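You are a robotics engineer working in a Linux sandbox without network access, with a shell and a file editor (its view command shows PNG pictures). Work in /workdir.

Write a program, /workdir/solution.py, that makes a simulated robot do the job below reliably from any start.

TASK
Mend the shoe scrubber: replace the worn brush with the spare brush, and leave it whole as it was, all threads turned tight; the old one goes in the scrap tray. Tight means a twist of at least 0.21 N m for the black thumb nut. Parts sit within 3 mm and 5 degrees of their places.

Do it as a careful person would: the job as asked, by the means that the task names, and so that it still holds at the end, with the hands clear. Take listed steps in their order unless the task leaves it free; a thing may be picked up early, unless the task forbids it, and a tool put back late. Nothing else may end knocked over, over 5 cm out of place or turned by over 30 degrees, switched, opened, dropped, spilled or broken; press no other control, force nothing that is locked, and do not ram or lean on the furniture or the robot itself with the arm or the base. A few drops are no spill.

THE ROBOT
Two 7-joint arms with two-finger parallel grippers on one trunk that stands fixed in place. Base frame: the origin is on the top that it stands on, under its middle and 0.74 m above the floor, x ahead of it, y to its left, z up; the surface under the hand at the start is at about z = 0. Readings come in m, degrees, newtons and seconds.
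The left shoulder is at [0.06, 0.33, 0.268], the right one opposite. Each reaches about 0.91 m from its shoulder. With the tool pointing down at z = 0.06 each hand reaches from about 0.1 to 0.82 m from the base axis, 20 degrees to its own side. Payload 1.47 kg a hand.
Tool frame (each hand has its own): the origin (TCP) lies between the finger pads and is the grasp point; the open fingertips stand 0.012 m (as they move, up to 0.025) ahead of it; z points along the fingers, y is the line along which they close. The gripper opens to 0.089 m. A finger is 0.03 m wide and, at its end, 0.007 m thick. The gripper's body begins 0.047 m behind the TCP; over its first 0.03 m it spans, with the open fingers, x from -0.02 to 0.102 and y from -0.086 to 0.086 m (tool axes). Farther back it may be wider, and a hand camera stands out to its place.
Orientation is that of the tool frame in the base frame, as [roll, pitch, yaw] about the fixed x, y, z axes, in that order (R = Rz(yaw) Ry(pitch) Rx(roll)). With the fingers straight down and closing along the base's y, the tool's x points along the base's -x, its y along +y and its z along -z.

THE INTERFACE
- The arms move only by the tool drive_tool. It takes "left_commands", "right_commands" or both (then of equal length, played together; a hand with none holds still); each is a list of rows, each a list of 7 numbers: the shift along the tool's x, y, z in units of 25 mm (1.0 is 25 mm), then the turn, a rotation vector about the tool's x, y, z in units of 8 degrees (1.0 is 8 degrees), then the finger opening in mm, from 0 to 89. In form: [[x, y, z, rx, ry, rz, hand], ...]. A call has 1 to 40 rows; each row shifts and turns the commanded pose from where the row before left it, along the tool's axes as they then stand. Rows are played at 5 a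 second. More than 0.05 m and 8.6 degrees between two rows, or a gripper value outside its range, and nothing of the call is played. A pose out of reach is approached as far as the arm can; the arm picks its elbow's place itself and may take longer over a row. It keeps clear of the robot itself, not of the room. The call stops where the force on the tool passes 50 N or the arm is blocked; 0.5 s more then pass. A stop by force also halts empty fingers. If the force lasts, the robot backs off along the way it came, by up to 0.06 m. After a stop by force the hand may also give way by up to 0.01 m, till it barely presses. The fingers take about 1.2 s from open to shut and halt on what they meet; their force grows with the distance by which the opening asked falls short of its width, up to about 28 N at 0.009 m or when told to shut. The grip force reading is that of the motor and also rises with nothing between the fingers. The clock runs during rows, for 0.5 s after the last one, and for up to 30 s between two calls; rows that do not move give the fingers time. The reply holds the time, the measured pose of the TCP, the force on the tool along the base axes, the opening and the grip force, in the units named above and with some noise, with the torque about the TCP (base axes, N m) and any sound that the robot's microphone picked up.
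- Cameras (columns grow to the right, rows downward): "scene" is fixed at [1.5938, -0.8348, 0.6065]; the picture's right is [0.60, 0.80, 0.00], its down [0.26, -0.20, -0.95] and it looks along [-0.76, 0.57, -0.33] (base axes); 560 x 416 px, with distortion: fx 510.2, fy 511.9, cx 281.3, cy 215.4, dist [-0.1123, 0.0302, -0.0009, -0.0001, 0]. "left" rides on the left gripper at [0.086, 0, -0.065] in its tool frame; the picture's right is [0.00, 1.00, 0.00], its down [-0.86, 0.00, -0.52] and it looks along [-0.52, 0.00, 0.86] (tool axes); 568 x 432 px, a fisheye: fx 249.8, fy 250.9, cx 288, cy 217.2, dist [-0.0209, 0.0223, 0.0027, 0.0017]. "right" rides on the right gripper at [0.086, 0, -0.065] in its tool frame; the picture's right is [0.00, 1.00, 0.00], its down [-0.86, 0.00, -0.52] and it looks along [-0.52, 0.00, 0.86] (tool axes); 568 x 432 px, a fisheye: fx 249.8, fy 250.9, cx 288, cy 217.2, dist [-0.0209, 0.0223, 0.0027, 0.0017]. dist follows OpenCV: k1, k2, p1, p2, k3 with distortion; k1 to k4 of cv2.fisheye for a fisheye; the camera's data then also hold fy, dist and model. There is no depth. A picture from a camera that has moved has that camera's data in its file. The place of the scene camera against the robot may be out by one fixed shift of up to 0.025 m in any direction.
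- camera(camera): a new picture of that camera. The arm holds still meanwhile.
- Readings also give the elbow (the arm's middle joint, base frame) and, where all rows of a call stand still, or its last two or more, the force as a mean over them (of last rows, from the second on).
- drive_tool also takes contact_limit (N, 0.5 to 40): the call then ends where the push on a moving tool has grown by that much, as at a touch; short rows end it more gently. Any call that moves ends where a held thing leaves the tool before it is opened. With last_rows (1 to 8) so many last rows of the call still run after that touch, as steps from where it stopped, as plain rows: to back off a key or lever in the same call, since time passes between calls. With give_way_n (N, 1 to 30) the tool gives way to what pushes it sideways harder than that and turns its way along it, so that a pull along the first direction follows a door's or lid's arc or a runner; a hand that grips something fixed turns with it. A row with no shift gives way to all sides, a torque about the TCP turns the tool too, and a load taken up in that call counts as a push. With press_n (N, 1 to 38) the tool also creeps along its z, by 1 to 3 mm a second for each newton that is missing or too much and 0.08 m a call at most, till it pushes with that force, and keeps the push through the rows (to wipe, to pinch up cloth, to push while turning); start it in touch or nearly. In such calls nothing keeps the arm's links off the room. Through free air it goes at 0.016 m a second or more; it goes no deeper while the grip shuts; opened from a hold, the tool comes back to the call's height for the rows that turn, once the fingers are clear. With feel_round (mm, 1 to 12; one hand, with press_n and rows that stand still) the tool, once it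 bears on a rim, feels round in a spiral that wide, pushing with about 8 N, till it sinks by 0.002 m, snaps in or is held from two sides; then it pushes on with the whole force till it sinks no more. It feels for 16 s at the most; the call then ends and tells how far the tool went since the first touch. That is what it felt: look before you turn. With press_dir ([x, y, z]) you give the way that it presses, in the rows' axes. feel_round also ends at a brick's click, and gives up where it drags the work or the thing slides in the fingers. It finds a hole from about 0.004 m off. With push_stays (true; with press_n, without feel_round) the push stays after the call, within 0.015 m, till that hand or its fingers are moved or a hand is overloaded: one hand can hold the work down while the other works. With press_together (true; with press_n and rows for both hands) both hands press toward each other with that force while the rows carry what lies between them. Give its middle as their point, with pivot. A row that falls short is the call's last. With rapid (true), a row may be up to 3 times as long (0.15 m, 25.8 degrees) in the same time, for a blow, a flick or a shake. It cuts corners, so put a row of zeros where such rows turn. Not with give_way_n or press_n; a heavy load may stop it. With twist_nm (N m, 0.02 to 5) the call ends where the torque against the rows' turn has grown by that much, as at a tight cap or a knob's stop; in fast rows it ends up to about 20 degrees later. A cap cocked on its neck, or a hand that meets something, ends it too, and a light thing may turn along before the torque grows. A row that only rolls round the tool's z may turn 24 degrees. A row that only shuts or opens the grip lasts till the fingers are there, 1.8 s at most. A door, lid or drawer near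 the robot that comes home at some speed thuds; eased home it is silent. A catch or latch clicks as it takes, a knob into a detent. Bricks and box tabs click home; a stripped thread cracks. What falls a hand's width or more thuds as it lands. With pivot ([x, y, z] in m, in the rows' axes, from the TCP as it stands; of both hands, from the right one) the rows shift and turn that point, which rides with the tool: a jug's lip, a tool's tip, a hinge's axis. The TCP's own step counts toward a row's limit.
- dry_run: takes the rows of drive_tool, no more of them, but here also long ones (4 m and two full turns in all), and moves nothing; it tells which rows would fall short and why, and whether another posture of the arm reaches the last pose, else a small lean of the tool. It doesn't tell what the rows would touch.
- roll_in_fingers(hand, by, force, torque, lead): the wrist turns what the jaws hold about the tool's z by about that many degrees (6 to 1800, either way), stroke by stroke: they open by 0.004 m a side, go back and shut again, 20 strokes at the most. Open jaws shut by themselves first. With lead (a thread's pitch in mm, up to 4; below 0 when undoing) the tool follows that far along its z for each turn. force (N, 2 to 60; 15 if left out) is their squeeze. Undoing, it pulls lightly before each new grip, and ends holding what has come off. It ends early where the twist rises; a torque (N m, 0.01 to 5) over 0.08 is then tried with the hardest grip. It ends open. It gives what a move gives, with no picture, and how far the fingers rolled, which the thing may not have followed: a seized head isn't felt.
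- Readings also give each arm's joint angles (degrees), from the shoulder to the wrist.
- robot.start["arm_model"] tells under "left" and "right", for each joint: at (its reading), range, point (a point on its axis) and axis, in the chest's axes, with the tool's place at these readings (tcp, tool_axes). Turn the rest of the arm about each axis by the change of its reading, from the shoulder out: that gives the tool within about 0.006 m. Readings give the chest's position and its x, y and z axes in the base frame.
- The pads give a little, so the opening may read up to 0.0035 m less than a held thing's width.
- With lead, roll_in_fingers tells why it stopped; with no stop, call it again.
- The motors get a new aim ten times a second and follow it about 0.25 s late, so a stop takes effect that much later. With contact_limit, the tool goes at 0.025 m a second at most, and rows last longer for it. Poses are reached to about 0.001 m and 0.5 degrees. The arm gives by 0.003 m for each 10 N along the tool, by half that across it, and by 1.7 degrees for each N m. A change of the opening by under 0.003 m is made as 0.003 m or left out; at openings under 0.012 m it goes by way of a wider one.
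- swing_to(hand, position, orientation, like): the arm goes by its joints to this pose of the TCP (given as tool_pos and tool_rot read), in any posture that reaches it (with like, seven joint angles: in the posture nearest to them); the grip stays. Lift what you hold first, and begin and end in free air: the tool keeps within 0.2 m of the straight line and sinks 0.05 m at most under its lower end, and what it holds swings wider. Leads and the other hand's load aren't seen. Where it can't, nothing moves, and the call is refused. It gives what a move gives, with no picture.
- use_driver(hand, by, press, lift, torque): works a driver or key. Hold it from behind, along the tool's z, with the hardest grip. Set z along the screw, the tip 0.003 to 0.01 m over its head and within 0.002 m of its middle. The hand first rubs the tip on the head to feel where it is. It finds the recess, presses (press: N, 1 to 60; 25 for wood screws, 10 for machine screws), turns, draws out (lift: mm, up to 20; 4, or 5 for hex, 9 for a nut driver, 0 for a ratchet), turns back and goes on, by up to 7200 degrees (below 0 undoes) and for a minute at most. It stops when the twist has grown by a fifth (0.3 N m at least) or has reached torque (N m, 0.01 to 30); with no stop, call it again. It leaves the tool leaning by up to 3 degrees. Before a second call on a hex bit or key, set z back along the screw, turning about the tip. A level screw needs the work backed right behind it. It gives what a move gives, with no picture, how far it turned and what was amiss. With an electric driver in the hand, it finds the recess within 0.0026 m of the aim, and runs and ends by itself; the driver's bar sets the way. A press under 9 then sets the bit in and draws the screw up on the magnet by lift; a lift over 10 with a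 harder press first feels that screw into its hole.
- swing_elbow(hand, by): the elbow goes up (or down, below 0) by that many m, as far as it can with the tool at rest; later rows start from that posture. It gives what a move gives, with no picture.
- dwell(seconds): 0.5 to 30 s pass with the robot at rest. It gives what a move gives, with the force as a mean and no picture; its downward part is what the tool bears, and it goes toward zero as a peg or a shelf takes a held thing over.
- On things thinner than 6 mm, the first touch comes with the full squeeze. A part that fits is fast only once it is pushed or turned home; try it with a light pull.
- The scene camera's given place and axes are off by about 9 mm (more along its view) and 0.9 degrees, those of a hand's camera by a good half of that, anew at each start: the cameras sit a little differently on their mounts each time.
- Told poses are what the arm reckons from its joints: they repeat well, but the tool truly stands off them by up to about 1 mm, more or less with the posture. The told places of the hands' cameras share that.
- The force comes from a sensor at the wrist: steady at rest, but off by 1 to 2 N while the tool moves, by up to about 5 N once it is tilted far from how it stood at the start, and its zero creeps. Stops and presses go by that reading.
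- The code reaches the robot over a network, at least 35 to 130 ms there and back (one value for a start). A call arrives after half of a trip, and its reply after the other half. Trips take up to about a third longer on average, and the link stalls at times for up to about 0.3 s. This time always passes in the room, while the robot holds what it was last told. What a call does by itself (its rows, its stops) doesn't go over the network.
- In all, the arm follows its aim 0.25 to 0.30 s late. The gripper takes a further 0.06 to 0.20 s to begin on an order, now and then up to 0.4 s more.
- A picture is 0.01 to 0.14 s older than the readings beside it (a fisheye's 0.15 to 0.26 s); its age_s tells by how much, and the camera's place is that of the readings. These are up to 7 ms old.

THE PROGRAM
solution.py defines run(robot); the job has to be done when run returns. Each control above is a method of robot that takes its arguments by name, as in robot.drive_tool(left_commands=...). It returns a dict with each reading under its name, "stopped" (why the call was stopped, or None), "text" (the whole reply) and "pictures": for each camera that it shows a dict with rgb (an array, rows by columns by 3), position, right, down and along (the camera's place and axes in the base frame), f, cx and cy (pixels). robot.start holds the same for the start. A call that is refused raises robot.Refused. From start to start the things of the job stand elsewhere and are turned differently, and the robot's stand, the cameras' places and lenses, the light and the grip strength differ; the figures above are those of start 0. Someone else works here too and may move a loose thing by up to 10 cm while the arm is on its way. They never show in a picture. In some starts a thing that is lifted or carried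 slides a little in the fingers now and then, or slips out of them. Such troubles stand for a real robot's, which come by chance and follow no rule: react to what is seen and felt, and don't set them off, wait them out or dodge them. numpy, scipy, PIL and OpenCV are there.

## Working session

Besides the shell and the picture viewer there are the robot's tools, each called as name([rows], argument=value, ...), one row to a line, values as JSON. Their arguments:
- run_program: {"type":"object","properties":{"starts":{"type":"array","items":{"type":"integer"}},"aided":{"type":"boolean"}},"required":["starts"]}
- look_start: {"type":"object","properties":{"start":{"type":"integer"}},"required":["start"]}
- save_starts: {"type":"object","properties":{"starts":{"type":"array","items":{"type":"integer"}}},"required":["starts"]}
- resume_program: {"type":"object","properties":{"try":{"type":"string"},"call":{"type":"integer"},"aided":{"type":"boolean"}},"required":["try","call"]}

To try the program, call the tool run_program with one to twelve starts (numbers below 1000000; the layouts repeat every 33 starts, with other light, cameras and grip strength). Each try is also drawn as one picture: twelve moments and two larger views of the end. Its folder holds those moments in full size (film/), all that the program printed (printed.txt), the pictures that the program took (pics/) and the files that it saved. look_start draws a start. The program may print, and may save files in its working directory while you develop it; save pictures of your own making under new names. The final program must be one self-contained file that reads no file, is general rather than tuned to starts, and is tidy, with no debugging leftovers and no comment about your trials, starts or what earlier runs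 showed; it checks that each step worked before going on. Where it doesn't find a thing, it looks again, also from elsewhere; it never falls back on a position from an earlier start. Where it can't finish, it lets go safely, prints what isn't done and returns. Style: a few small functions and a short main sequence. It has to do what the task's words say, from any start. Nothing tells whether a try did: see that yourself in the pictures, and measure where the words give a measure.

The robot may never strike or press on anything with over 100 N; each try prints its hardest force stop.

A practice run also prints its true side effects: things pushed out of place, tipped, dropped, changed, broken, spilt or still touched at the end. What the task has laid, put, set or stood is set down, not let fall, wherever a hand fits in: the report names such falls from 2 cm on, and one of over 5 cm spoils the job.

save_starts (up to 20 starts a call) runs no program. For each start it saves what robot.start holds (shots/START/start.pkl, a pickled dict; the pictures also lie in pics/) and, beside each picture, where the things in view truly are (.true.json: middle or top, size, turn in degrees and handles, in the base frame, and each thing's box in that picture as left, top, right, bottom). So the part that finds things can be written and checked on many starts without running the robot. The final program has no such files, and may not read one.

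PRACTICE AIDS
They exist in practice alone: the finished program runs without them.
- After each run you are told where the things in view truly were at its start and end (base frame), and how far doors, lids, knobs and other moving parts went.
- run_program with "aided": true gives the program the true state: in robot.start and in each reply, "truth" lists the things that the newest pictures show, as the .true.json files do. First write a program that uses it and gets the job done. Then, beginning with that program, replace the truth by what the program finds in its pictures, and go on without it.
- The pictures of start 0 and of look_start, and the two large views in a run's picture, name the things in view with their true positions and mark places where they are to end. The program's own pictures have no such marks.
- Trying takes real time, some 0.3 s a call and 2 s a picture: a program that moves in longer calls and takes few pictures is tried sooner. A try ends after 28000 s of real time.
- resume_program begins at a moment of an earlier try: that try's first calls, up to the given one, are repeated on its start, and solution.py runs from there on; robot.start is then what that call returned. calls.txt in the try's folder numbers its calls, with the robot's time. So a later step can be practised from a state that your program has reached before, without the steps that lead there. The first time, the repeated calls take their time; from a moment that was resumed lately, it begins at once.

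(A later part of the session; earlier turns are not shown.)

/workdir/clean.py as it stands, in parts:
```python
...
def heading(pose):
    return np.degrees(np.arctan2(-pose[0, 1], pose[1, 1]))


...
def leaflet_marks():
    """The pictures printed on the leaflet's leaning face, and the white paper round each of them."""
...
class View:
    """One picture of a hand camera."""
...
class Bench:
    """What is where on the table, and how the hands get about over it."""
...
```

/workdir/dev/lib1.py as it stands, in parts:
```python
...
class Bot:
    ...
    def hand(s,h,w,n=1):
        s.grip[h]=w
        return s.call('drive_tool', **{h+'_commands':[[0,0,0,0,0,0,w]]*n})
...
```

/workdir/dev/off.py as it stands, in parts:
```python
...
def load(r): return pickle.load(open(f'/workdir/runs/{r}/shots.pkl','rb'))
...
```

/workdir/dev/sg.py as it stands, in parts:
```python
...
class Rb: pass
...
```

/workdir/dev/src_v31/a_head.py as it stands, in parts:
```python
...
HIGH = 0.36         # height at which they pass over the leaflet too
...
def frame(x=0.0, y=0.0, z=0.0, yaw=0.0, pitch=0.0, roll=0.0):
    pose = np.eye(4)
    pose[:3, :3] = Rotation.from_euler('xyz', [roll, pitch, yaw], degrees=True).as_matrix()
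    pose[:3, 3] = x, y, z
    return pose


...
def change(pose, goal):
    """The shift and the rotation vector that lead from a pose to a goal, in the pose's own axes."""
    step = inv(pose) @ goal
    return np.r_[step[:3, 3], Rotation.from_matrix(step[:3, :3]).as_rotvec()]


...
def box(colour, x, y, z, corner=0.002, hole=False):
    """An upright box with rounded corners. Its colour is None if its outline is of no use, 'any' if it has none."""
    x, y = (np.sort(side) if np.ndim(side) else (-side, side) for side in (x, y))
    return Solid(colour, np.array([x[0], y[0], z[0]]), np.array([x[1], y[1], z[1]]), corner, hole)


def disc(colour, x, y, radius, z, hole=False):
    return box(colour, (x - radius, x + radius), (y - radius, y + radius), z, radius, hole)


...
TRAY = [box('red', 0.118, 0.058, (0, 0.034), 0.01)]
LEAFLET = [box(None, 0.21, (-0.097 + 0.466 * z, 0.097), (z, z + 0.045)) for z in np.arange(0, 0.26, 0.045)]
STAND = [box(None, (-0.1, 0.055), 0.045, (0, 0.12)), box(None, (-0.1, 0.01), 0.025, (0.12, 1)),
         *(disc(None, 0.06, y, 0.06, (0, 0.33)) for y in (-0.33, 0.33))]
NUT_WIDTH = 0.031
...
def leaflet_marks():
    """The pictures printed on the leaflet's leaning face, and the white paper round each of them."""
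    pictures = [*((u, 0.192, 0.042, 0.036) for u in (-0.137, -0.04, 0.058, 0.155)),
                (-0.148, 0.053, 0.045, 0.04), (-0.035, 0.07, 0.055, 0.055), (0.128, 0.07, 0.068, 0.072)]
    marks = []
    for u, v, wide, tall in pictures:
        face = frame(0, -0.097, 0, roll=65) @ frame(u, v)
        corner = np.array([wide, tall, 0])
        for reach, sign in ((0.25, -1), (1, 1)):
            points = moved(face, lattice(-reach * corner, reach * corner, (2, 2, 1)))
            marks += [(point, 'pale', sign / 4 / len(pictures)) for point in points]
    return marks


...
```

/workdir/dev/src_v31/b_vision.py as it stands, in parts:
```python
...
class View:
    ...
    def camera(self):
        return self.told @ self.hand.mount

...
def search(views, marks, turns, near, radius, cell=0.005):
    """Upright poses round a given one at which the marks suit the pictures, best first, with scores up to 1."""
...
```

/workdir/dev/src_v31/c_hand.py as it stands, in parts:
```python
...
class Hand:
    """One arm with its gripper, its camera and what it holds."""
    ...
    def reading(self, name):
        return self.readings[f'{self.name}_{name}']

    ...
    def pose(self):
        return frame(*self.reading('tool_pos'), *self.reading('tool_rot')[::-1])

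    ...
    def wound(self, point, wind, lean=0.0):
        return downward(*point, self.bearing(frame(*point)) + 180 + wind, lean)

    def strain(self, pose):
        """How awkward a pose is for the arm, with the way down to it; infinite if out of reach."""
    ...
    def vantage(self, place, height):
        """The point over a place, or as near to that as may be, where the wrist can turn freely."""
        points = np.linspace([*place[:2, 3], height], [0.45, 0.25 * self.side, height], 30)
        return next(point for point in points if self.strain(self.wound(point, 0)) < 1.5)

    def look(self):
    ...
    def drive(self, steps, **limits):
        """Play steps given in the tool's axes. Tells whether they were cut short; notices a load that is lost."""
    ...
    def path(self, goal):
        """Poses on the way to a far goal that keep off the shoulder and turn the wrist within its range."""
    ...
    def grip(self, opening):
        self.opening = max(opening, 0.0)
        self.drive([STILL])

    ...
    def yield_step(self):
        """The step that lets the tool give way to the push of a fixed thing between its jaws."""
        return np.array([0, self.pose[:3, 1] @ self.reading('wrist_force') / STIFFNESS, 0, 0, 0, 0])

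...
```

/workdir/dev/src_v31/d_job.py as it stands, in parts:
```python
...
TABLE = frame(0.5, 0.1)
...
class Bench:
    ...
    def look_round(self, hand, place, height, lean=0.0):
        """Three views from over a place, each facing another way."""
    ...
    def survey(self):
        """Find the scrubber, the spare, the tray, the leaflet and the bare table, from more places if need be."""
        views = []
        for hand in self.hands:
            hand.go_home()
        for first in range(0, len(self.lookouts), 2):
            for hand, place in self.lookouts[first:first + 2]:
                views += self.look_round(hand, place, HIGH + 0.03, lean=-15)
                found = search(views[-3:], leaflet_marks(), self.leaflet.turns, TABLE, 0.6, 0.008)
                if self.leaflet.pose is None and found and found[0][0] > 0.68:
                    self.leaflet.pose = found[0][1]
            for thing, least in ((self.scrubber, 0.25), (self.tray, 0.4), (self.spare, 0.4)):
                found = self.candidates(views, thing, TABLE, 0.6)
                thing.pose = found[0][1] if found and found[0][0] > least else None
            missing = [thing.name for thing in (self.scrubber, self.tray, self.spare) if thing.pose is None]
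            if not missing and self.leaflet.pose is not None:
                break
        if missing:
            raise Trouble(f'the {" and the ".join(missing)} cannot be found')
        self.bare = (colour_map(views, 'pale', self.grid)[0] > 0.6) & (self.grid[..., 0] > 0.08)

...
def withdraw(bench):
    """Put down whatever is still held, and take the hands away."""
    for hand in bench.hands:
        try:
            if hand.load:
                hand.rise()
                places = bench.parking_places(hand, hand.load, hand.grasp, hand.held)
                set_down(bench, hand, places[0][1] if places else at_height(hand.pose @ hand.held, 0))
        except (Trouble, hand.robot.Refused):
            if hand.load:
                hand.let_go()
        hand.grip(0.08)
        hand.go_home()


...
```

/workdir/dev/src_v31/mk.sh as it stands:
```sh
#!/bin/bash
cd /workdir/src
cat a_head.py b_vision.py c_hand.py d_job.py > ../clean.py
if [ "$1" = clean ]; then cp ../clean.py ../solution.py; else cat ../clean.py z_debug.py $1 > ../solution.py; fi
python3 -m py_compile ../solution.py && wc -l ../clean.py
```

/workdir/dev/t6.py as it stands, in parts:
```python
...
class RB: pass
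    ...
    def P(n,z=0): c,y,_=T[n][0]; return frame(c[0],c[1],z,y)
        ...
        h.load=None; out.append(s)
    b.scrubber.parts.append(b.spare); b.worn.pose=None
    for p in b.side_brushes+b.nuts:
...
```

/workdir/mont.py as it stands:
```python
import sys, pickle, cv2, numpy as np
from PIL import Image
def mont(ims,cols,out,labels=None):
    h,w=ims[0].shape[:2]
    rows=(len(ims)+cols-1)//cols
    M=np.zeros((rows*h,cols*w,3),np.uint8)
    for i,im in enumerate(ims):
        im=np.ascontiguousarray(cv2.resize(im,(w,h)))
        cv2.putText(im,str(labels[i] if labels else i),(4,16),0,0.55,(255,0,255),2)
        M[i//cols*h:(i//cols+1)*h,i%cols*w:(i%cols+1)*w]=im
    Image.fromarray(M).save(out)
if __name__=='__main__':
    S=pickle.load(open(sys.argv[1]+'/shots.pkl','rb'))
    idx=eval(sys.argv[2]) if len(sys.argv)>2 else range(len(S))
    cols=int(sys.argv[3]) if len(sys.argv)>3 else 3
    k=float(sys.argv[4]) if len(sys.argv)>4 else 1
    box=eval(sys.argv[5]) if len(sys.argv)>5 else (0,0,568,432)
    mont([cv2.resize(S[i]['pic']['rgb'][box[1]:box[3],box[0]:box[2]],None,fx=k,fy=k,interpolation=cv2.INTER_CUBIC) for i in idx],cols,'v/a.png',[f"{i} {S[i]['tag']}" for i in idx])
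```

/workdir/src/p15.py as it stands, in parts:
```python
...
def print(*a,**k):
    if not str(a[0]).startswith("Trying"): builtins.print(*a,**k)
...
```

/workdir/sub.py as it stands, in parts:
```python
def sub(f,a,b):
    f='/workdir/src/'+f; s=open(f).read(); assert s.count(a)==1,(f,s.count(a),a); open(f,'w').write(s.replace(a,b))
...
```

View /workdir/v/a.png

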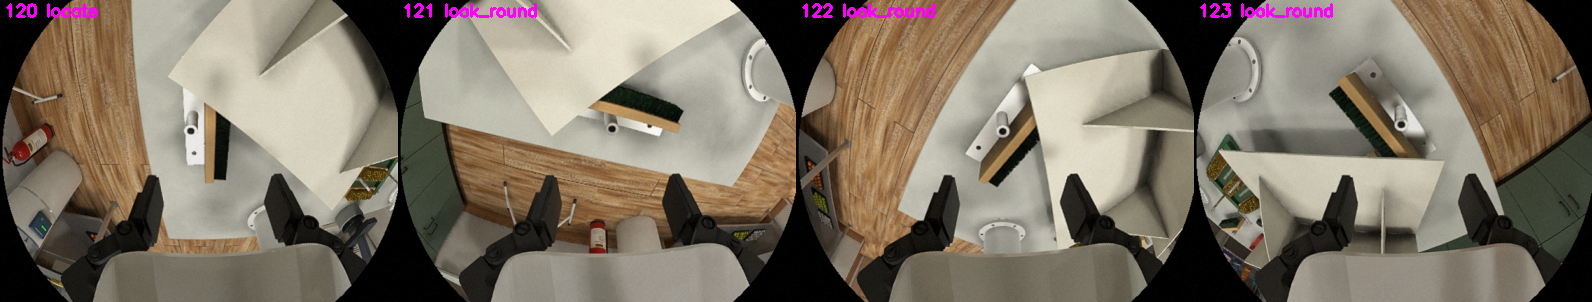

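```bash
cd /workdir; n=$(grep -n "#455 " runs/031_start22/log.txt | cut -d: -f1); sed -n "$((n-12)),$((n+8))p" runs/031_start22/log.txt | grep -v "  fit " | cut -c1-200; grep -m1 survey runs/031_start22/log.txt | tail -1 | cut -c1-100; grep -m1 "^survey" runs/031_start22/log.txt | cut -c1-400
```

```text
  #446 t892 l creep<approach<take n21 [194.2, 63.1, 92.0] [-178.7, 0.2, -63.2] F [-0.3, -0.4, 0.1] Tz -0.03 w 0.0547 q [-1, -47, 70, 157, 53, 57, -38] 
  #447 t892 look 85 approach
  #448 t893 l take<bring<persist n2 [196.3, 60.8, 92.0] [-178.7, 0.2, -63.2] F [-0.3, -0.2, 0.2] Tz -0.03 w 0.0547 q [-2, -46, 70, 157, 52, 57, -38] 
  #449 t895 l creep<take<bring n10 [196.8, 61.9, 47.2] [-178.7, 0.2, -63.2] F [-0.4, -0.4, 0.3] Tz -0.03 w 0.0547 q [-9, -40, 82, 158, 59, 47, -41] 
  #450 t897 l grip<take<bring n1 [196.9, 61.9, 47.3] [-178.7, 0.2, -63.2] F [-0.2, -0.1, 0.6] Tz -0.03 w 0.036 q [-9, -40, 82, 158, 59, 47, -41] 
  #451 t899 l creep<take<bring n6 [196.6, 61.3, 67.2] [-178.7, 0.2, -63.2] F [-0.1, -0.4, -0.7] Tz -0.04 w 0.036 q [-5, -43, 76, 158, 56, 51, -40] 
  #452 t901 l rise<take<bring n7 [196.8, 62.2, 190.3] [-178.7, 0.2, -63.2] F [-0.1, -0.5, -0.7] Tz -0.04 w 0.036 q [2, -54, 52, 149, 40, 75, -36] 
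>> park ['left']
>> set_down ['left', '']
  #453 t902 l rise<fly<set_down n5 [196.5, 62.8, 269.9] [-178.7, 0.1, -63.2] F [-0.3, -0.6, -0.6] Tz -0.03 w 0.036 q [1, -55, 44, 139, 33, 87, -35] 
  #454 t907 l cruise<fly<set_down n21 [557.0, 426.7, 270.2] [124.7, -0.1, 29.8] F [-0.3, -0.4, -0.6] Tz 0.04 w 0.036 q [-36, 6, 4, 116, 58, 74, -28] 
  #455 t909 l fly<set_down<park n6 [562.1, 427.2, 218.9] [122.7, -1.5, 29.6] F [-2.0, -5.4, 48.9] Tz -0.02 w 0.036 q [-36, 11, 4, 119, 62, 70, -37] 
  #456 t911 l rise<go_home<set_down n7 [561.3, 423.6, 330.6] [125.4, 0.0, 30.1] F [-0.3, -0.3, -0.7] Tz 0.04 w 0.0364 q [-35, 2, 3, 111, 56, 78, -20] 
  #457 t913 l swing [143.9, 650.2, 360.7] [179.9, 0.0, 74.9] q [-72, -28, -2, 122, -1, 86, 1] None
  #458 t917 l cruise<fly<set_down n16 [557.0, 428.3, 188.2] [125.1, 0.0, 30.2] F [-0.3, -0.3, -0.5] Tz 0.03 w 0.0364 q [-38, 12, 7, 120, 61, 67, -37] 
  #459 t917 look 86 set_down
   held (-0.4 0.3 13.6|-0.1 -1.2 -0.3) [([0.563, 0.414, 0.178], 25.0, 121)]
  #460 t918 l set_down<park<bring n2 [554.6, 430.3, 190.3] [125.3, -0.7, 30.7] F [-0.2, -0.5, -0.8] Tz 0.04 w 0.0364 q [-39, 12, 7, 121, 61, 66, -37] 
  #461 t925 l creep<set_down<park n28 [555.4, 428.4, 60.3] [125.0, -1.0, 31.1] F [-0.9, -0.7, 1.4] Tz 0.07 w 0.036 q [-40, 28, 11, 121, 67, 56, -53] stopped in row 28 (left hand): the force on the too
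  #1 t2 l rise<go_home<survey n4 [416.1, 203.6, 360.0] [-179.9, 0.0, -179.9] F [-0.1, -0.2, 0.1] Tz 
survey [('robot', '(0.0 0.0 0.0|0.0 0.0 0.0)'), ('leaflet', '(596.0 100.0 0.0|0.0 0.0 -84.0)'), ('scrubber', '(210.0 30.0 0.0|0.0 0.0 82.0)'), ('scrap tray', '(445.0 -290.0 0.0|0.0 0.0 -86.0)'), ('spare brush', '(365.0 315.0 0.0|0.0 0.0 -14.0)')]
```

View /workdir/runs/031_start22/film.png

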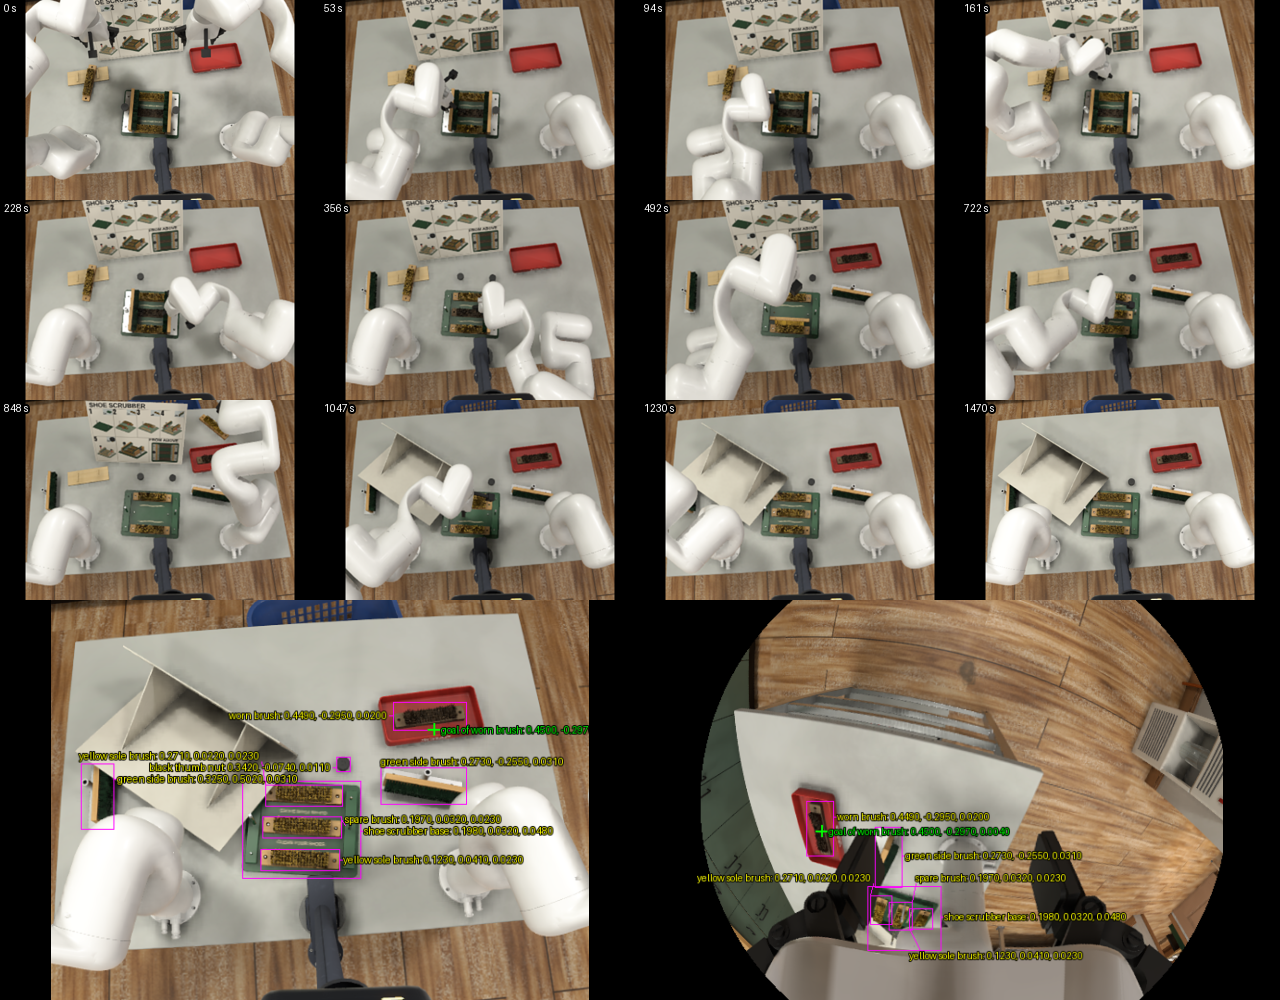

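```bash
cd /workdir; n=$(grep -n "#446 " runs/031_start22/log.txt | cut -d: -f1); sed -n "$((n-42)),$((n-1))p" runs/031_start22/log.txt | grep -vE "  fit |held|>> " | sed -E -e 's/stopped in row.*/TOUCH/' -e 's/ Tz [-0-9.]*//' | cut -c1-150; python3 mont.py runs/031_start22 "[77,78,79,80,81,82,84,86]" 4 0.62
```

```text
  #414 t828 r creep<set_down<park n26 [629.0, -316.6, 34.4] [123.9, -0.3, 44.5] F [0.4, 0.2, 0.8] w 0.0321 q [-103, -71, 119, 127, 24, 0, -22] TOUCH
  #415 t830 r let_go<set_down<park n4 [628.5, -317.0, 36.8] [124.2, 0.0, 44.5] F [0.8, -0.3, 1.4] w 0.0392 q [-103, -70, 118, 127, 23, 0, -23] 
  #416 t832 r creep<let_go<set_down n8 [604.7, -293.3, 36.8] [124.3, 0.0, 44.5] F [0.1, 0.1, 0.3] w 0.0392 q [-96, -70, 117, 130, 24, 3, -21] 
  #417 t834 r let_go<set_down<park n6 [575.5, -263.4, 64.6] [124.3, 0.0, 44.5] F [0.0, 0.0, 0.2] w 0.0392 q [-86, -68, 113, 135, 24, 9, -20] 
  #418 t836 r rise<let_go<set_down n7 [575.3, -262.9, 190.3] [124.3, 0.0, 44.6] F [0.2, -0.2, 0.1] w 0.0392 q [-76, -60, 94, 136, 17, 20, -28] 
  #419 t838 r cruise<fly<look_round n8 [629.8, -319.8, 195.6] [-179.8, 0.0, 111.0] F [-0.2, 0.3, 0.1] w 0.0392 q [-139, -29, 131, 94, 23, 68, -125] 
  #420 t838 look 77 look_round
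  #421 t841 r cruise<fly<look_round n7 [630.5, -319.6, 194.8] [179.9, -0.2, 1.1] F [-0.2, 0.1, 0.4] w 0.0392 q [-128, -40, 112, 94, 38, 73, -24] 
  #422 t841 look 78 look_round
  #423 t843 r cruise<fly<look_round n7 [630.1, -320.5, 195.2] [-179.8, 0.0, -109.0] F [-0.1, 0.2, 0.3] w 0.0392 q [-123, -55, 96, 92, 55, 84, 78] 
  #424 t843 look 79 look_round
   sight spare brush True (627.8 -318.3 0.4|1.0 -0.4 41.7) [([0.629, -0.319, 0.016], -138.0, 0)]
RECOVERED
   grasp spare brush right (-15.0 0.0 27.0|180.0 0.0 -0.0) e2 slack 19 regular
  #425 t848 r cruise<fly<approach n9 [616.8, -328.0, 190.6] [-179.8, 0.1, 41.7] F [-0.1, -0.1, 0.5] w 0.0552 q [-130, -33, 118, 98, 31, 69, -62] 
  #426 t848 look 80 locate
   sight spare brush True (627.9 -318.7 0.0|0.0 0.0 41.6) [([0.629, -0.319, 0.016], -138.0, 0)]
  #427 t850 r cruise<fly<approach n2 [616.4, -329.2, 190.6] [-179.8, 0.1, 41.6] F [-0.1, 0.1, 0.6] w 0.0552 q [-130, -33, 118, 98, 31, 69, -62] 
  #428 t855 r creep<approach<take n25 [616.1, -329.0, 72.6] [179.8, -0.2, 41.6] F [-0.1, 0.2, 0.3] w 0.0552 q [-133, -42, 125, 105, 42, 56, -68] 
  #429 t855 look 81 approach
  #430 t856 r take<bring<persist n2 [616.4, -328.6, 71.8] [-179.8, 0.2, 41.6] F [-0.1, 0.2, 0.2] w 0.0552 q [-134, -43, 125, 104, 42, 56, -68] 
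  #431 t859 r creep<take<bring n10 [616.0, -328.8, 26.8] [179.9, -0.2, 41.6] F [0.0, 0.2, 0.2] w 0.0552 q [-136, -46, 130, 105, 46, 51, -70] 
  #432 t860 r grip<take<bring n1 [615.9, -328.8, 26.9] [179.9, -0.2, 41.6] F [-0.3, -0.1, 0.6] w 0.0356 q [-136, -46, 130, 105, 46, 51, -70] 
  #433 t862 r creep<take<bring n5 [615.6, -327.9, 46.7] [179.9, -0.1, 41.6] F [-0.1, 0.1, -0.6] w 0.0356 q [-135, -44, 128, 105, 44, 53, -69] 
  #434 t864 r rise<take<bring n7 [615.1, -328.8, 190.4] [179.9, -0.1, 41.6] F [-0.2, 0.3, -0.6] w 0.0356 q [-128, -33, 116, 99, 32, 68, -62] 
  #436 t870 r cruise<fly<look_round n6 [198.0, 31.6, 189.8] [-180.0, 0.0, 179.1] F [-0.3, 0.1, 0.4] w 0.0204 q [6, -26, 59, 136, 26, 61, -131] 
  #437 t870 look 82 look_round
  #438 t872 r cruise<fly<look_round n7 [198.1, 31.4, 189.7] [179.9, 0.2, 69.1] F [-0.1, 0.2, 0.2] w 0.0204 q [-13, -48, 69, 134, 46, 74, -37] 
  #439 t872 look 83 look_round
  #440 t874 r cruise<fly<look_round n7 [198.4, 31.1, 190.7] [-179.8, -0.1, -41.0] F [0.0, -0.1, 0.2] w 0.0204 q [-23, -69, 68, 132, 60, 91, 62] 
  #441 t874 look 84 look_round
   sight spare brush True (195.7 62.8 36.2|-178.7 0.1 -63.2) [([0.197, 0.063, 0.023], -63.0, 180)]
   grasp spare brush left (0.0 0.0 -11.0|0.0 0.0 0.0) e98 slack 19 tipped (0.0 0.0 0.0|125.0 0.0 0.0)
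  #442 t879 r rise<go_home<approach n9 [199.2, 31.4, 360.6] [-179.8, -0.1, -40.9] F [-0.3, 0.2, 0.3] w 0.0204 q [-28, -58, 54, 109, 46, 108, 67] 
  #443 t881 r swing [143.6, -650.5, 359.3] [-179.7, 0.0, -75.1] q [-73, -28, -2, 122, -1, 86, 1] None
  #444 t885 l cruise<fly<approach n15 [193.9, 61.8, 190.4] [-178.6, -0.1, -63.2] F [-0.3, 0.0, 0.2] w 0.0547 q [3, -55, 52, 149, 41, 75, -36] 
  #445 t887 l cruise<fly<approach n2 [194.5, 62.4, 190.1] [-178.6, 0.0, -63.2] F [-0.2, -0.5, 0.2] w 0.0547 q [3, -55, 52, 150, 41, 75, -36] 
```

View /workdir/v/a.png

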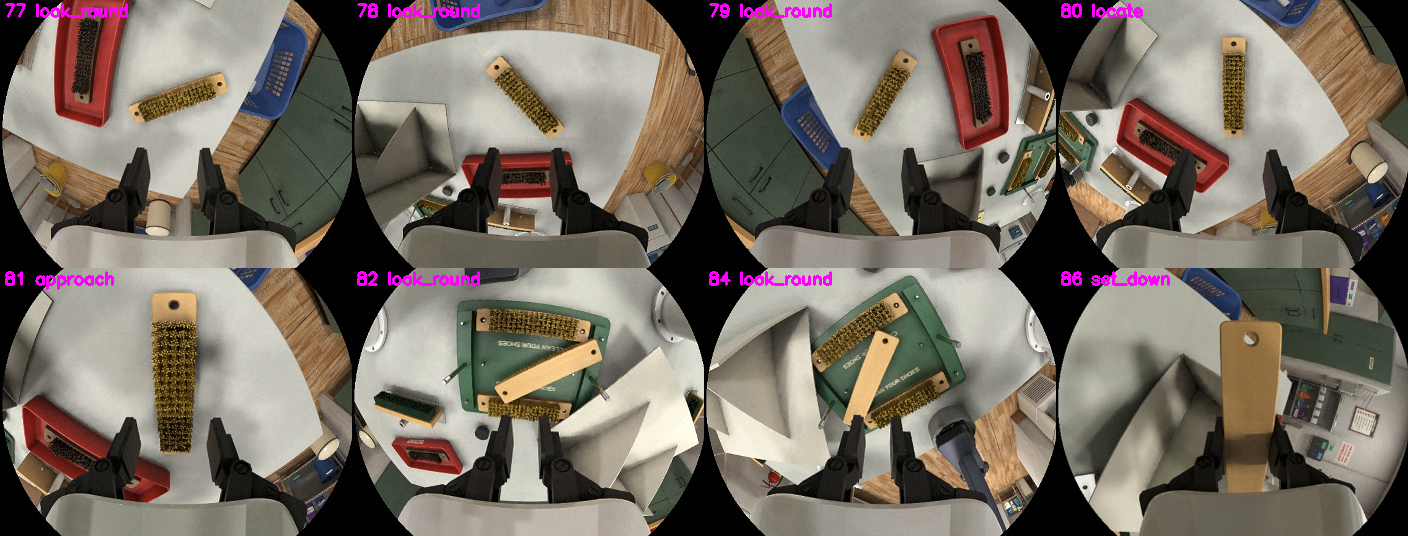

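```bash
cd /workdir; n=$(grep -n "#434 " runs/031_start22/log.txt | cut -d: -f1); sed -n "$((n+1)),$((n+4))p" runs/031_start22/log.txt | cut -c1-420; grep -E "^(434|435|436)\b" runs/031_start22/calls.txt | cut -c1-200; python3 - <<'E'
import pickle
S=pickle.load(open('/workdir/runs/031_start22/shots.pkl','rb'))
for k in (80,81,82): print(k,S[k]['state']['right_elbow'],S[k]['state']['right_joint angles'])
print(S[81]['held'].round(3))
r=pickle.load(open('/workdir/shots/22/start.pkl','rb'))
for j in r['arm_model']['right']['joints'] if 'joints' in r['arm_model']['right'] else [r['arm_model']['right']]: print(j)
E
grep -n -m3 "set_down<park\|fly<set_down" runs/031_start22/log.txt | head -0; n=$(grep -n "#414 " runs/031_start22/log.txt | cut -d: -f1); sed -n "$((n-9)),$((n-1))p" runs/031_start22/log.txt | grep -E "#" | cut -c1-160
```

```text
  #435 t868 r cruise<fly<bring n17 [196.1, 16.9, 189.5] [179.7, 0.3, 82.5] F [0.1, 0.2, 0.3] Tz -0.01 w 0.0204 q [-9, -47, 66, 137, 44, 73, -50] stopped in row 17 (right hand): the held thing left the tool; the commanded pose is now the measured one
>> take ['spare brush']
  #436 t870 r cruise<fly<look_round n6 [198.0, 31.6, 189.8] [-180.0, 0.0, 179.1] F [-0.3, 0.1, 0.4] Tz 0.02 w 0.0204 q [6, -26, 59, 136, 26, 61, -131] 
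  #437 t870 look 82 look_round
434 864.2 s drive_tool
435 868.2 s drive_tool
436 870.1 s drive_tool
80 [0.21, -0.2209, 0.5009] [-129.6, -32.9, 117.5, 98.0, 31.2, 68.8, -61.9]
81 [0.2421, -0.2, 0.4638] [-133.4, -42.3, 125.1, 104.9, 42.0, 55.5, -68.3]
82 [-0.0489, -0.296, 0.543] [5.7, -26.3, 58.6, 136.3, 25.7, 60.8, -130.9]
[[ 1.    -0.007 -0.002 -0.001]
 [ 0.002  0.013  1.    -0.016]
 [-0.007 -1.     0.013  0.017]
 [ 0.     0.     0.     1.   ]]
{'at': [57.75, -26.85, -20.5, 119.57, -9.13, 85.87, -140.12], 'range': [[-175.0, 175.0], [-116.0, 118.0], [-175.0, 175.0], [-3.0, 181.0], [-175.0, 175.0], [-95.0, 178.0], [-175.0, 175.0]], 'point': [[0.06, -0.33, 0.0], [0.06, -0.33, 0.0], [-0.0106, -0.4419, 0.2615], [0.0283, -0.4146, 0.2837], [0.3023, -0.201, 0.3352], [0.3023, -0.201, 0.3352], [0.3605, -0.1523, 0.2382]], 'axis': [[0.0, 0.0, 1.0], [-0.8457, 0.5337, 0.0], [-0.241, -0.3819, 0.8922], [-0.6254, 0.7641, 0.1581], [0.7644, 0.6406, -0.0723], [-0.6423, 0.7664, -0.0001], [-0.0002, -0.0002, -1.0]], 'slides': [False, False, False, False, False, False, False], 'tcp': [0.3605, -0.1523, 0.0884], 'tool_axes': [[-1.0, -0.0015, 0.0002], [-0.0015, 1.0, -0.0002], [-0.0002, -0.0002, -1.0]]}
  #409 t812 r rise<take<take_off n7 [188.7, 30.6, 190.1] [-169.5, -0.4, 81.1] F [-0.1, 0.1, -0.6] Tz 0.01 w 0.0321 q [-8, -31, 65, 134, 40, 72, -46] 
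  #410 t817 r cruise<fly<set_down n17 [622.6, -312.8, 189.1] [124.8, 0.1, 44.9] F [0.3, 0.5, -0.7] Tz -0.1 w 0.0321 q [-90, -57, 98, 131, 19, 13, -35] 
  #411 t817 look 76 set_down
  #412 t818 r set_down<park<take_off n2 [627.7, -315.2, 190.2] [124.5, 0.5, 45.0] F [0.2, 0.2, -0.7] Tz -0.06 w 0.0321 q [-91, -57, 98, 130, 18, 13, -35] 
  #413 t824 r creep<set_down<park n29 [627.7, -316.8, 52.7] [124.2, 0.2, 44.9] F [0.2, 0.1, -0.5] Tz -0.06 w 0.0321 q [-102, -68, 117, 128, 23, 1, -24] 
```

```bash
cd /workdir; cat > dev/lf.py <<'E'
import re,glob,pickle,numpy as np
TR=pickle.load(open('/workdir/dev/TR.pkl','rb')); E=[]
for f in sorted(glob.glob('/workdir/runs/0[23]*/log.txt')):
    m=re.search(r"'leaflet', '\((\S+) (\S+) \S+\|\S+ \S+ (\S+)\)",open(f).read())
    if not m: continue
    st=int(f.split('start')[1].split('/')[0]); c,y,_=TR[st%33]['shoe scrubber leaflet'][0]
    e=(float(m[1])-1000*c[0],float(m[2])-1000*c[1],float(m[3])-y); E.append(e)
    if abs(e[1])>16 or abs(e[0])>16 or abs(e[2])>4: print(f.split('/')[-2],np.round(e))
print(len(E),np.mean(E,0).round(1),np.std(E,0).round(1))
E
python3 dev/lf.py
cat src/a_head.py src/b_vision.py src/c_hand.py > solution.py; cat >> solution.py <<'E'
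def run(robot):
    h=Hand.__new__(Hand); h.robot,h.name,h.side=robot,'right',-1; h.readings=robot.start; h.shoulder=np.array([.06,-.33,.268]); h.opening=.02; h.load=True
    goal=frame(.1961,.0169,.19,82.5,0,180); P=h.path(goal); h.load=None
    for k,p in enumerate(P[:8]):
        h.drive([change(h.pose,p)])
        print(k,np.round(p[:3,3],3),h.reading('tool_pos'),h.reading('tool_rot')[2],[round(q) for q in h.reading('joint angles')],h.reading('elbow'),h.reading('wrist_force'))
        if k in(2,3,4,5): robot.camera(camera='right')
E
```

```text
Traceback (most recent call last):
  File "/workdir/dev/lf.py", line 7, in <module>
    e=(float(m[1])-1000*c[0],float(m[2])-1000*c[1],float(m[3])-y); E.append(e)
                                                   ~~~~~^^^^^^
ValueError: could not convert string to float: "-92.0)'"
```

resume_program(try="031_start22", call=434)

```text
start 22: the program ran to its end; ended at 872 s after 12 calls; force stops 0; side effects: ss new is still touched; picture: runs/032_start22/film.png
truly, at the start (base frame, m): shoe scrubber base middle [0.198, 0.032, 0.048], turned -97.0 degrees; spare brush middle [0.364, 0.315, 0.024], turned -12.0 degrees; yellow sole brush middle [0.125, 0.041, 0.023], turned -97.0 degrees; yellow sole brush middle [0.272, 0.022, 0.023], turned -97.0 degrees; green side brush middle [0.21, 0.12, 0.052], turned 83.0 degrees; green side brush middle [0.187, -0.057, 0.052], turned -97.0 degrees; black thumb nut middle [0.212, 0.139, 0.093], turned -97.0 degrees; black thumb nut middle [0.184, -0.075, 0.093], turned -97.0 degrees; worn brush middle [0.198, 0.032, 0.023], turned -97.0 degrees; scrap top [0.45, -0.297, 0.004], turned -86.0 degrees; shoe scrubber leaflet middle [0.589, 0.07,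 0.133], turned -87.0 degrees; brush rest middle [0.405, 0.325, 0.008], turned -85.0 degrees; scrap tray middle [0.45, -0.297, 0.018], turned -86.0 degrees
truly, at the end (base frame, m): shoe scrubber base middle [0.198, 0.032, 0.048], turned -97.0 degrees; spare brush middle [0.414, -0.141, 0.179], turned -118.0 degrees; yellow sole brush middle [0.124, 0.041, 0.023], turned -97.0 degrees; yellow sole brush middle [0.272, 0.021, 0.023], turned -97.0 degrees; green side brush middle [0.331, 0.501, 0.031], turned 90.0 degrees; green side brush middle [0.273, -0.255, 0.031], turned -15.0 degrees; black thumb nut middle [0.366, 0.083, 0.011], turned 21.0 degrees; black thumb nut middle [0.343, -0.075, 0.011], turned 13.0 degrees; worn brush middle [0.449, -0.295, 0.02], turned -86.0 degrees; scrap top [0.45, -0.297, 0.004], turned -86.0 degrees; scrap tray middle [0.45, -0.297, 0.018], turned -86.0 degrees; shoe scrubber leaflet middle [0.502, 0.12, 0.133], turned -112.0 degrees
0 [ 0.589 -0.307  0.19 ] [0.589, -0.3067, 0.1898] 44.2 [-120, -28, 113, 106, 29, 65, -61] [0.1799, -0.219, 0.5169] [0.2, 0.2, -0.2]
1 [ 0.563 -0.285  0.19 ] [0.5628, -0.2857, 0.1902] 46.5 [-111, -22, 109, 112, 24, 62, -58] [0.1519, -0.2301, 0.533] [-0.3, -0.1, -0.7]
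2 [ 0.537 -0.264  0.19 ] [0.5367, -0.2638, 0.1907] 49.3 [-100, -16, 103, 118, 18, 60, -55] [0.1271, -0.2469, 0.5459] [0.0, -0.3, -0.3]
3 [ 0.51  -0.242  0.19 ] [0.5111, -0.2425, 0.1898] 51.7 [-83, -9, 92, 123, 10, 57, -49] [0.1062, -0.2779, 0.557] [0.0, -0.5, -0.5]
4 [ 0.484 -0.221  0.19 ] [0.4837, -0.2204, 0.1899] 54.4 [-63, -15, 74, 127, 17, 58, -53] [0.078, -0.2542, 0.555] [0.1, -0.2, -0.8]
5 [ 0.458 -0.199  0.19 ] [0.4578, -0.1987, 0.1908] 57.1 [-54, -21, 68, 131, 22, 59, -56] [0.0489, -0.2321, 0.549] [-0.2, 0.0, -0.3]
6 [ 0.432 -0.177  0.19 ] [0.4319, -0.1777, 0.1904] 59.5 [-47, -25, 64, 133, 26, 61, -58] [0.024, -0.2229, 0.5431] [-0.2, 0.0, -0.7]
7 [ 0.406 -0.156  0.19 ] [0.4061, -0.1554, 0.1894] 62.1 [-41, -30, 62, 136, 30, 63, -59] [-0.0017, -0.2141, 0.5351] [-0.2, -0.1, -0.8]
```

```bash
cd /workdir; sed -i 's/\\|\\S+ \\S+ (\\S+)\\)"/\\|\\S+ \\S+ ([-0-9.]+)\\)"/' dev/lf.py; python3 dev/lf.py; python3 - <<'E'
import json,glob
for s in (22,0,5):
  for f in glob.glob(f'/workdir/shots/{s}/pics/*scene*.true.json'):
    d=json.load(open(f)); L=d if isinstance(d,list) else d.get('things',d)
    print(s,[t for t in L if 'leaflet' in str(t)][0])
import sys; sys.path.insert(0,'/workdir'); from mont import mont; import numpy as np; from PIL import Image
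F=sorted(glob.glob('/workdir/runs/032_start22/pics/*right*.png'))[-4:]; print(F)
mont([np.array(Image.open(f).convert('RGB').resize((398,302))) for f in F],4,'/workdir/v/a.png')
E
```

```text
024_start18 [-6. 22.  1.]
025_start206 [-17. -14.   1.]
025_start217 [-1. 18. -1.]
026_start206 [-17. -14.   1.]
026_start231 [-27.   2.   0.]
026_start314 [-6. 22.  0.]
026_start318 [-5. 19.  0.]
029_start5 [-11.  32.   1.]
030_start16 [ 2. 20.  2.]
030_start5 [-11.  32.   1.]
031_start16 [ 2. 20.  2.]
031_start22 [ 7. 30.  3.]
031_start5 [-11.  32.   1.]
44 [ 1.3 10.8  0.6] [ 9.1 10.1  1.3]
22 {'name': 'shoe scrubber leaflet', 'centre': [0.589, 0.07, 0.133], 'size': [0.42, 0.193, 0.265], 'yaw': -87.0, 'tilt': 0, 'foot_top_z': [0.0, 0.265], 'box': [139, -7, 328, 126]}
0 {'name': 'shoe scrubber leaflet', 'centre': [0.607, 0.258, 0.133], 'size': [0.42, 0.193, 0.265], 'yaw': 0.0, 'tilt': 0, 'foot_top_z': [0.0, 0.265], 'box': [305, 143, 447, 270]}
5 {'name': 'shoe scrubber leaflet', 'centre': [0.623, 0.036, 0.133], 'size': [0.42, 0.193, 0.265], 'yaw': -93.0, 'tilt': 0, 'foot_top_z': [0.0, 0.265], 'box': [202, -7, 393, 140]}
['/workdir/runs/032_start22/pics/491_right.png', '/workdir/runs/032_start22/pics/493_right.png', '/workdir/runs/032_start22/pics/495_right.png', '/workdir/runs/032_start22/pics/497_right.png']
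```

View /workdir/v/a.png

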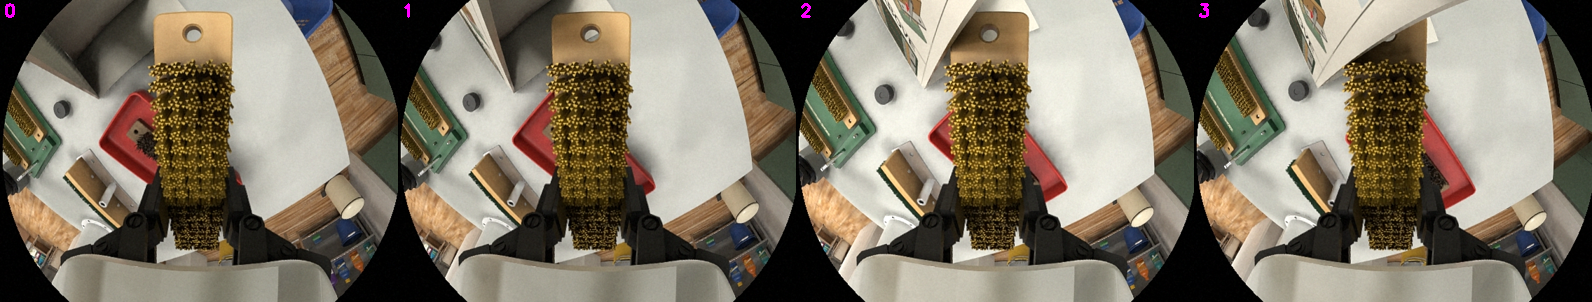

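```bash
cd /workdir/dev; cat > lf2.py <<'E'
from sg import *
import multiprocessing as mp
cv2.setNumThreads(1)
TR=pickle.load(open('/workdir/dev/TR.pkl','rb'))
def work(d):
    S=pickle.load(open(d+'/shots.pkl','rb')); st=int(d.split('start')[1]); c,y,_=TR[st%33]['shoe scrubber leaflet'][0]; T=frame(c[0],c[1],0,y)
    r=Rb(); first={n:next(s for s in S if s['cam']==n) for n in('left','right')}
    r.start={**first['left']['state'],'pictures':{n:first[n]['pic'] for n in first}}; b=Bench(r); V=[]
    for s in S[:6]:
        h=[h for h in b.hands if h.name==s['cam']][0]; h.readings=s['state']; V.append(View(h,s['pic']))
    def est(views,cell=.008):
        f=search(views,leaflet_marks(),(0,),T,.1,cell); e=inv(T)@f[0][1]; return [f[0][0],e[0,3]*1000,e[1,3]*1000,heading(e)]
    def est2(views):
        f=search(views,leaflet_marks(),(0,),frame(c[0]+.003,c[1]-.002,0,y+1.3),.1,.008); e=inv(T)@f[0][1]; return [f[0][0],e[0,3]*1000,e[1,3]*1000,heading(e)]
    out=[est2(V[:3]),est2(V[3:]),est2(V)]
    for h in b.hands: h.mount=[s['mount'] for s in S if s['cam']==h.name][-1]
    out+=[est2(V[:3]),est2(V[3:]),est2(V)]
    return st,out
if __name__=='__main__':
    D={int(d.split('start')[1]):d for d in sorted(glob.glob('/workdir/runs/0[123]*')) if glob.glob(d+'/sights.pkl')}
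    with mp.Pool(2) as P: R=P.map(work,list(D.values()))
    A=np.array([r[1] for r in R]); np.set_printoptions(precision=1,suppress=True,linewidth=150)
    for k,n in enumerate(['L','R','all','Lc','Rc','allc']):
        a=A[:,k]; a=a[a[:,0]>.6]; print(n,len(a),len(A),'mean',a[:,1:].mean(0),'sd',a[:,1:].std(0),'min',a[:,1:].min(0),'max',a[:,1:].max(0))
E
time python3 lf2.py
```

```text
L 34 39 mean [-12.    3.3   0.2] sd [6.6 5.1 1.8] min [-22.1  -6.1  -2.7] max [ 0.4 11.5  1.3]
R 31 39 mean [0.6 5.5 0. ] sd [8.6 5.8 1.9] min [-22.5 -10.2  -2.7] max [18.1 11.2  1.3]
all 34 39 mean [-6.5  7.1  0.8] sd [4.1 4.4 1.6] min [-15.4  -5.2  -2.7] max [ 2.6 11.2  5.3]
Lc 34 39 mean [-13.2   3.3   1.2] sd [6.8 1.9 0.7] min [-30.    1.8  -2.7] max [-5.8 10.8  1.3]
Rc 31 39 mean [0.2 6.  0.1] sd [8.7 5.8 2.1] min [-22.5  -5.7  -2.7] max [18.1 18.4  5.3]
allc 34 39 mean [-8.3  7.4  1.5] sd [3.4 3.9 0.9] min [-14.7   2.1   1.3] max [-5.6 11.5  5.3]
real	0m19.747s
user	0m24.996s
sys	0m5.780s
```

```bash
cd /workdir/src; PYTHONPATH=.. python3 - <<'E'
from sub import *
sub('a_head.py',"LEAFLET = [box(None, 0.21, (-0.097 + 0.466 * z, 0.097), (z, z + 0.045)) for z in np.arange(0, 0.26, 0.045)]",
"LEAFLET = [box(None, 0.235, (-0.105 + 0.466 * z, 0.105), (z, z + 0.045)) for z in np.arange(0, 0.26, 0.045)]  # with a margin")
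sub('a_head.py',"face = frame(0, -0.097, 0, roll=65) @ frame(u, v)","face = frame(-0.007, -0.091, 0, roll=65) @ frame(u, v)")
sub('a_head.py',"*(disc(None, 0.06, y, 0.06, (0, 0.33)) for y in (-0.33, 0.33))]","*(disc(None, 0.06, y, radius, (z, 0.33)) for y in (-0.33, 0.33) for radius, z in ((0.06, 0), (0.09, 0.2)))]")
sub('c_hand.py',"return next(point for point in points if self.strain(self.wound(point, 0)) < 1.5)",
"return next(point for point in points\n                    if self.strain(self.wound(point, 0)) < 1.5 and norm((point - self.shoulder)[:2]) > 0.22)")
sub('d_job.py',"""                views += self.look_round(hand, place, HIGH + 0.03, lean=-15)
                found = search(views[-3:], leaflet_marks(), self.leaflet.turns, TABLE, 0.6, 0.008)
                if self.leaflet.pose is None and found and found[0][0] > 0.68:
                    self.leaflet.pose = found[0][1]
""","""                views += self.look_round(hand, place, HIGH + 0.03, lean=-15)
            if self.leaflet.pose is None:
                found = (search(some, leaflet_marks(), self.leaflet.turns, TABLE, 0.6, 0.008)
                         for some in (views[-6:], views[-6:-3], views[-3:]))
                self.leaflet.pose = next((best[0][1] for best in found if best and best[0][0] > 0.68), None)
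""")
sub('d_job.py',"        hand.grip(0.08)\n","        hand.grip(hand.width + 0.012)\n")
sub('c_hand.py',"self.opening = max(opening, 0.0)","self.opening = float(np.clip(opening, 0, 0.088))")
E
./mk.sh; cd ../dev; cat > lf3.py <<'E'
from lf2 import *
def work3(d):
    S=pickle.load(open(d+'/shots.pkl','rb')); st=int(d.split('start')[1]); c,y,_=TR[st%33]['shoe scrubber leaflet'][0]; T=frame(c[0],c[1],0,y)
    r=Rb(); first={n:next(s for s in S if s['cam']==n) for n in('left','right')}
    r.start={**first['left']['state'],'pictures':{n:first[n]['pic'] for n in first}}; b=Bench(r); V=[]
    for s in S[:6]:
        h=[h for h in b.hands if h.name==s['cam']][0]; h.readings=s['state']; V.append(View(h,s['pic']))
    for k,some in enumerate((V,V[:3],V[3:])):
        f=search(some,leaflet_marks(),(0,),TABLE,.6,.008)
        if f and f[0][0]>.68: e=inv(T)@f[0][1]; return [st,k,f[0][0]*100,e[0,3]*1000,e[1,3]*1000,heading(e)]
    return [st,9,0,0,0,0]
if __name__=='__main__':
    D={int(d.split('start')[1]):d for d in sorted(glob.glob('/workdir/runs/0[123]*')) if glob.glob(d+'/sights.pkl')}
    with mp.Pool(2) as P: A=np.array(P.map(work3,list(D.values())))
    np.set_printoptions(precision=0,suppress=True,linewidth=150); print(A[:,3:].mean(0),A[:,3:].std(0),A[:,3:].min(0),A[:,3:].max(0)); print(A[(A[:,1]>0)|(abs(A[:,3:5]).max(1)>13)])
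E
python3 lf3.py; cp t6.txt t6_old.txt; python3 t6.py "range(0,33,2)" > t6a.txt & python3 t6.py "range(1,33,2)" > t6b.txt; wait; cat t6a.txt t6b.txt | sort -n > t6.txt; grep -cE "NONE|NOPARK" t6.txt; grep -E "\[|^(0|8) |[lr>][0-9]{2}\.|\)[0-9]{2} " t6.txt | cut -c1-230
```

```text
1343 ../clean.py
[ 0. -1.  1.] [5. 5. 2.] [-10. -22.  -4.] [11.  7.  3.]
[[ 33.   9.   0.   0.   0.   0.]
 [ 41.   2.  71.  -1.  -6.   1.]
 [198.   9.   0.   0.   0.   0.]
 [206.   2.  69.  -9. -22.   1.]
 [231.   9.   0.   0.   0.   0.]]
0
0 12s r1.5>(0.46,-0.03)2 r0.0>(0.43,-0.29)0 r1.6>(0.32,-0.10)2 r0.4>(0.23,-0.13)1 r0.4>(0.53,0.06)11 r2.5>0.4 2/46 1/88 2/42 0/40
8 9s r1.0>(0.42,0.01)1 r0.0>(0.40,-0.29)0 r1.2>(0.31,-0.15)2 r0.3>(0.64,-0.32)1 r0.2>(0.53,0.08)12 r2.0>0.2 2/48 1/44 1/39 0/31
23 6s l0.4>(0.40,0.03)0 l2.0[-134  130]>(0.38,0.20)2 l0.6>(0.29,-0.06)2 l1.5>(0.25,0.55)2 l0.8>1.7 l0.3>0.8 2/29 2/151 0/34 2/45
29 5s r0.8>(0.30,-0.10)1 l1.6[-135  129]>(0.40,0.41)2 l1.0>(0.45,0.49)1 l1.4>(0.27,0.61)2 l0.8>2.1 l2.2>0.8 1/52 2/145 1/35 2/31Traceback (most recent call last):
  File "/workdir/dev/t6.py", line 41, in <module>
    e,h,g,ok=b.best_grasp(p,p.pose); out.append('%.0f/%.0f'%(e,1000*b.gaps([p.pose@g.pose],hand_balls(g.width+.019),[p]).min())); b.scrubber.parts.append(p)
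             ~~~~~~~~~~~~^^^^^^^^^^
  File "/workdir/dev/t6.py", line 4, in _bg
    w=b.ways_to_take(p,pose); return (w[0].effort,w[0].hand,w[0].grasp,w[0].direct) if w else (np.inf,None,None,False)
  File "<string>", line 1018, in ways_to_take
  File "<string>", line 87, in tilt
TypeError: 'NoneType' object is not subscriptable
```

```bash
cd /workdir/dev; cut -d' ' -f1 t6.txt | tr '\n' ' '; echo; sed -i "s/^    b.scrubber.parts.append(b.spare); b.worn.pose=None/    if 'NONE' in out: print(st,*out); continue\n&/" t6.py; miss=$(python3 -c "
have={int(l.split()[0]) for l in open('t6.txt')}; print([s for s in range(33) if s not in have])"); python3 t6.py "$miss" > t6c.txt; grep -E "NONE|NOPARK|\[" t6c.txt | cut -c1-200
```

```text
0 1 2 3 4 5 6 7 8 9 11 13 15 17 19 21 23 25 27 29 31 Traceback (most recent call last):
  File "/workdir/dev/t6.py", line 42, in <module>
    e,h,g,ok=b.best_grasp(p,p.pose); out.append('%.0f/%.0f'%(e,1000*b.gaps([p.pose@g.pose],hand_balls(g.width+.019),[p]).min())); b.scrubber.parts.append(p)
             ~~~~~~~~~~~~^^^^^^^^^^
  File "/workdir/dev/t6.py", line 4, in _bg
    w=b.ways_to_take(p,pose); return (w[0].effort,w[0].hand,w[0].grasp,w[0].direct) if w else (np.inf,None,None,False)
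  File "<string>", line 1018, in ways_to_take
  File "<string>", line 87, in tilt
TypeError: 'NoneType' object is not subscriptable
```

```bash
cd /workdir/dev; sed -i "s/^    if 'NONE' in out: /    if 'NONE' in out or any('NOPARK' in o for o in out): /" t6.py; python3 t6.py "range(10,33,2)" > t6c.txt; grep -E "NONE|NOPARK|\[" t6c.txt | cut -c1-200; grep -E "^10 " t6_old.txt | cut -c1-200
```

```text
10 r0.3>(0.23,-0.13)1 l1.0>(0.40,0.11)2 r0.9NOPARK l1.0>(0.51,0.37)2 r2.0>0.7 l0.6>0.6
10 4s r0.3>(0.40,-0.04)0 l1.0>(0.40,0.05)1 r0.9>(0.23,-0.16)2 l1.0>(0.52,0.35)1 r2.0>0.7 l0.6>0.6 2/39 1/97 0/31 1/28
```

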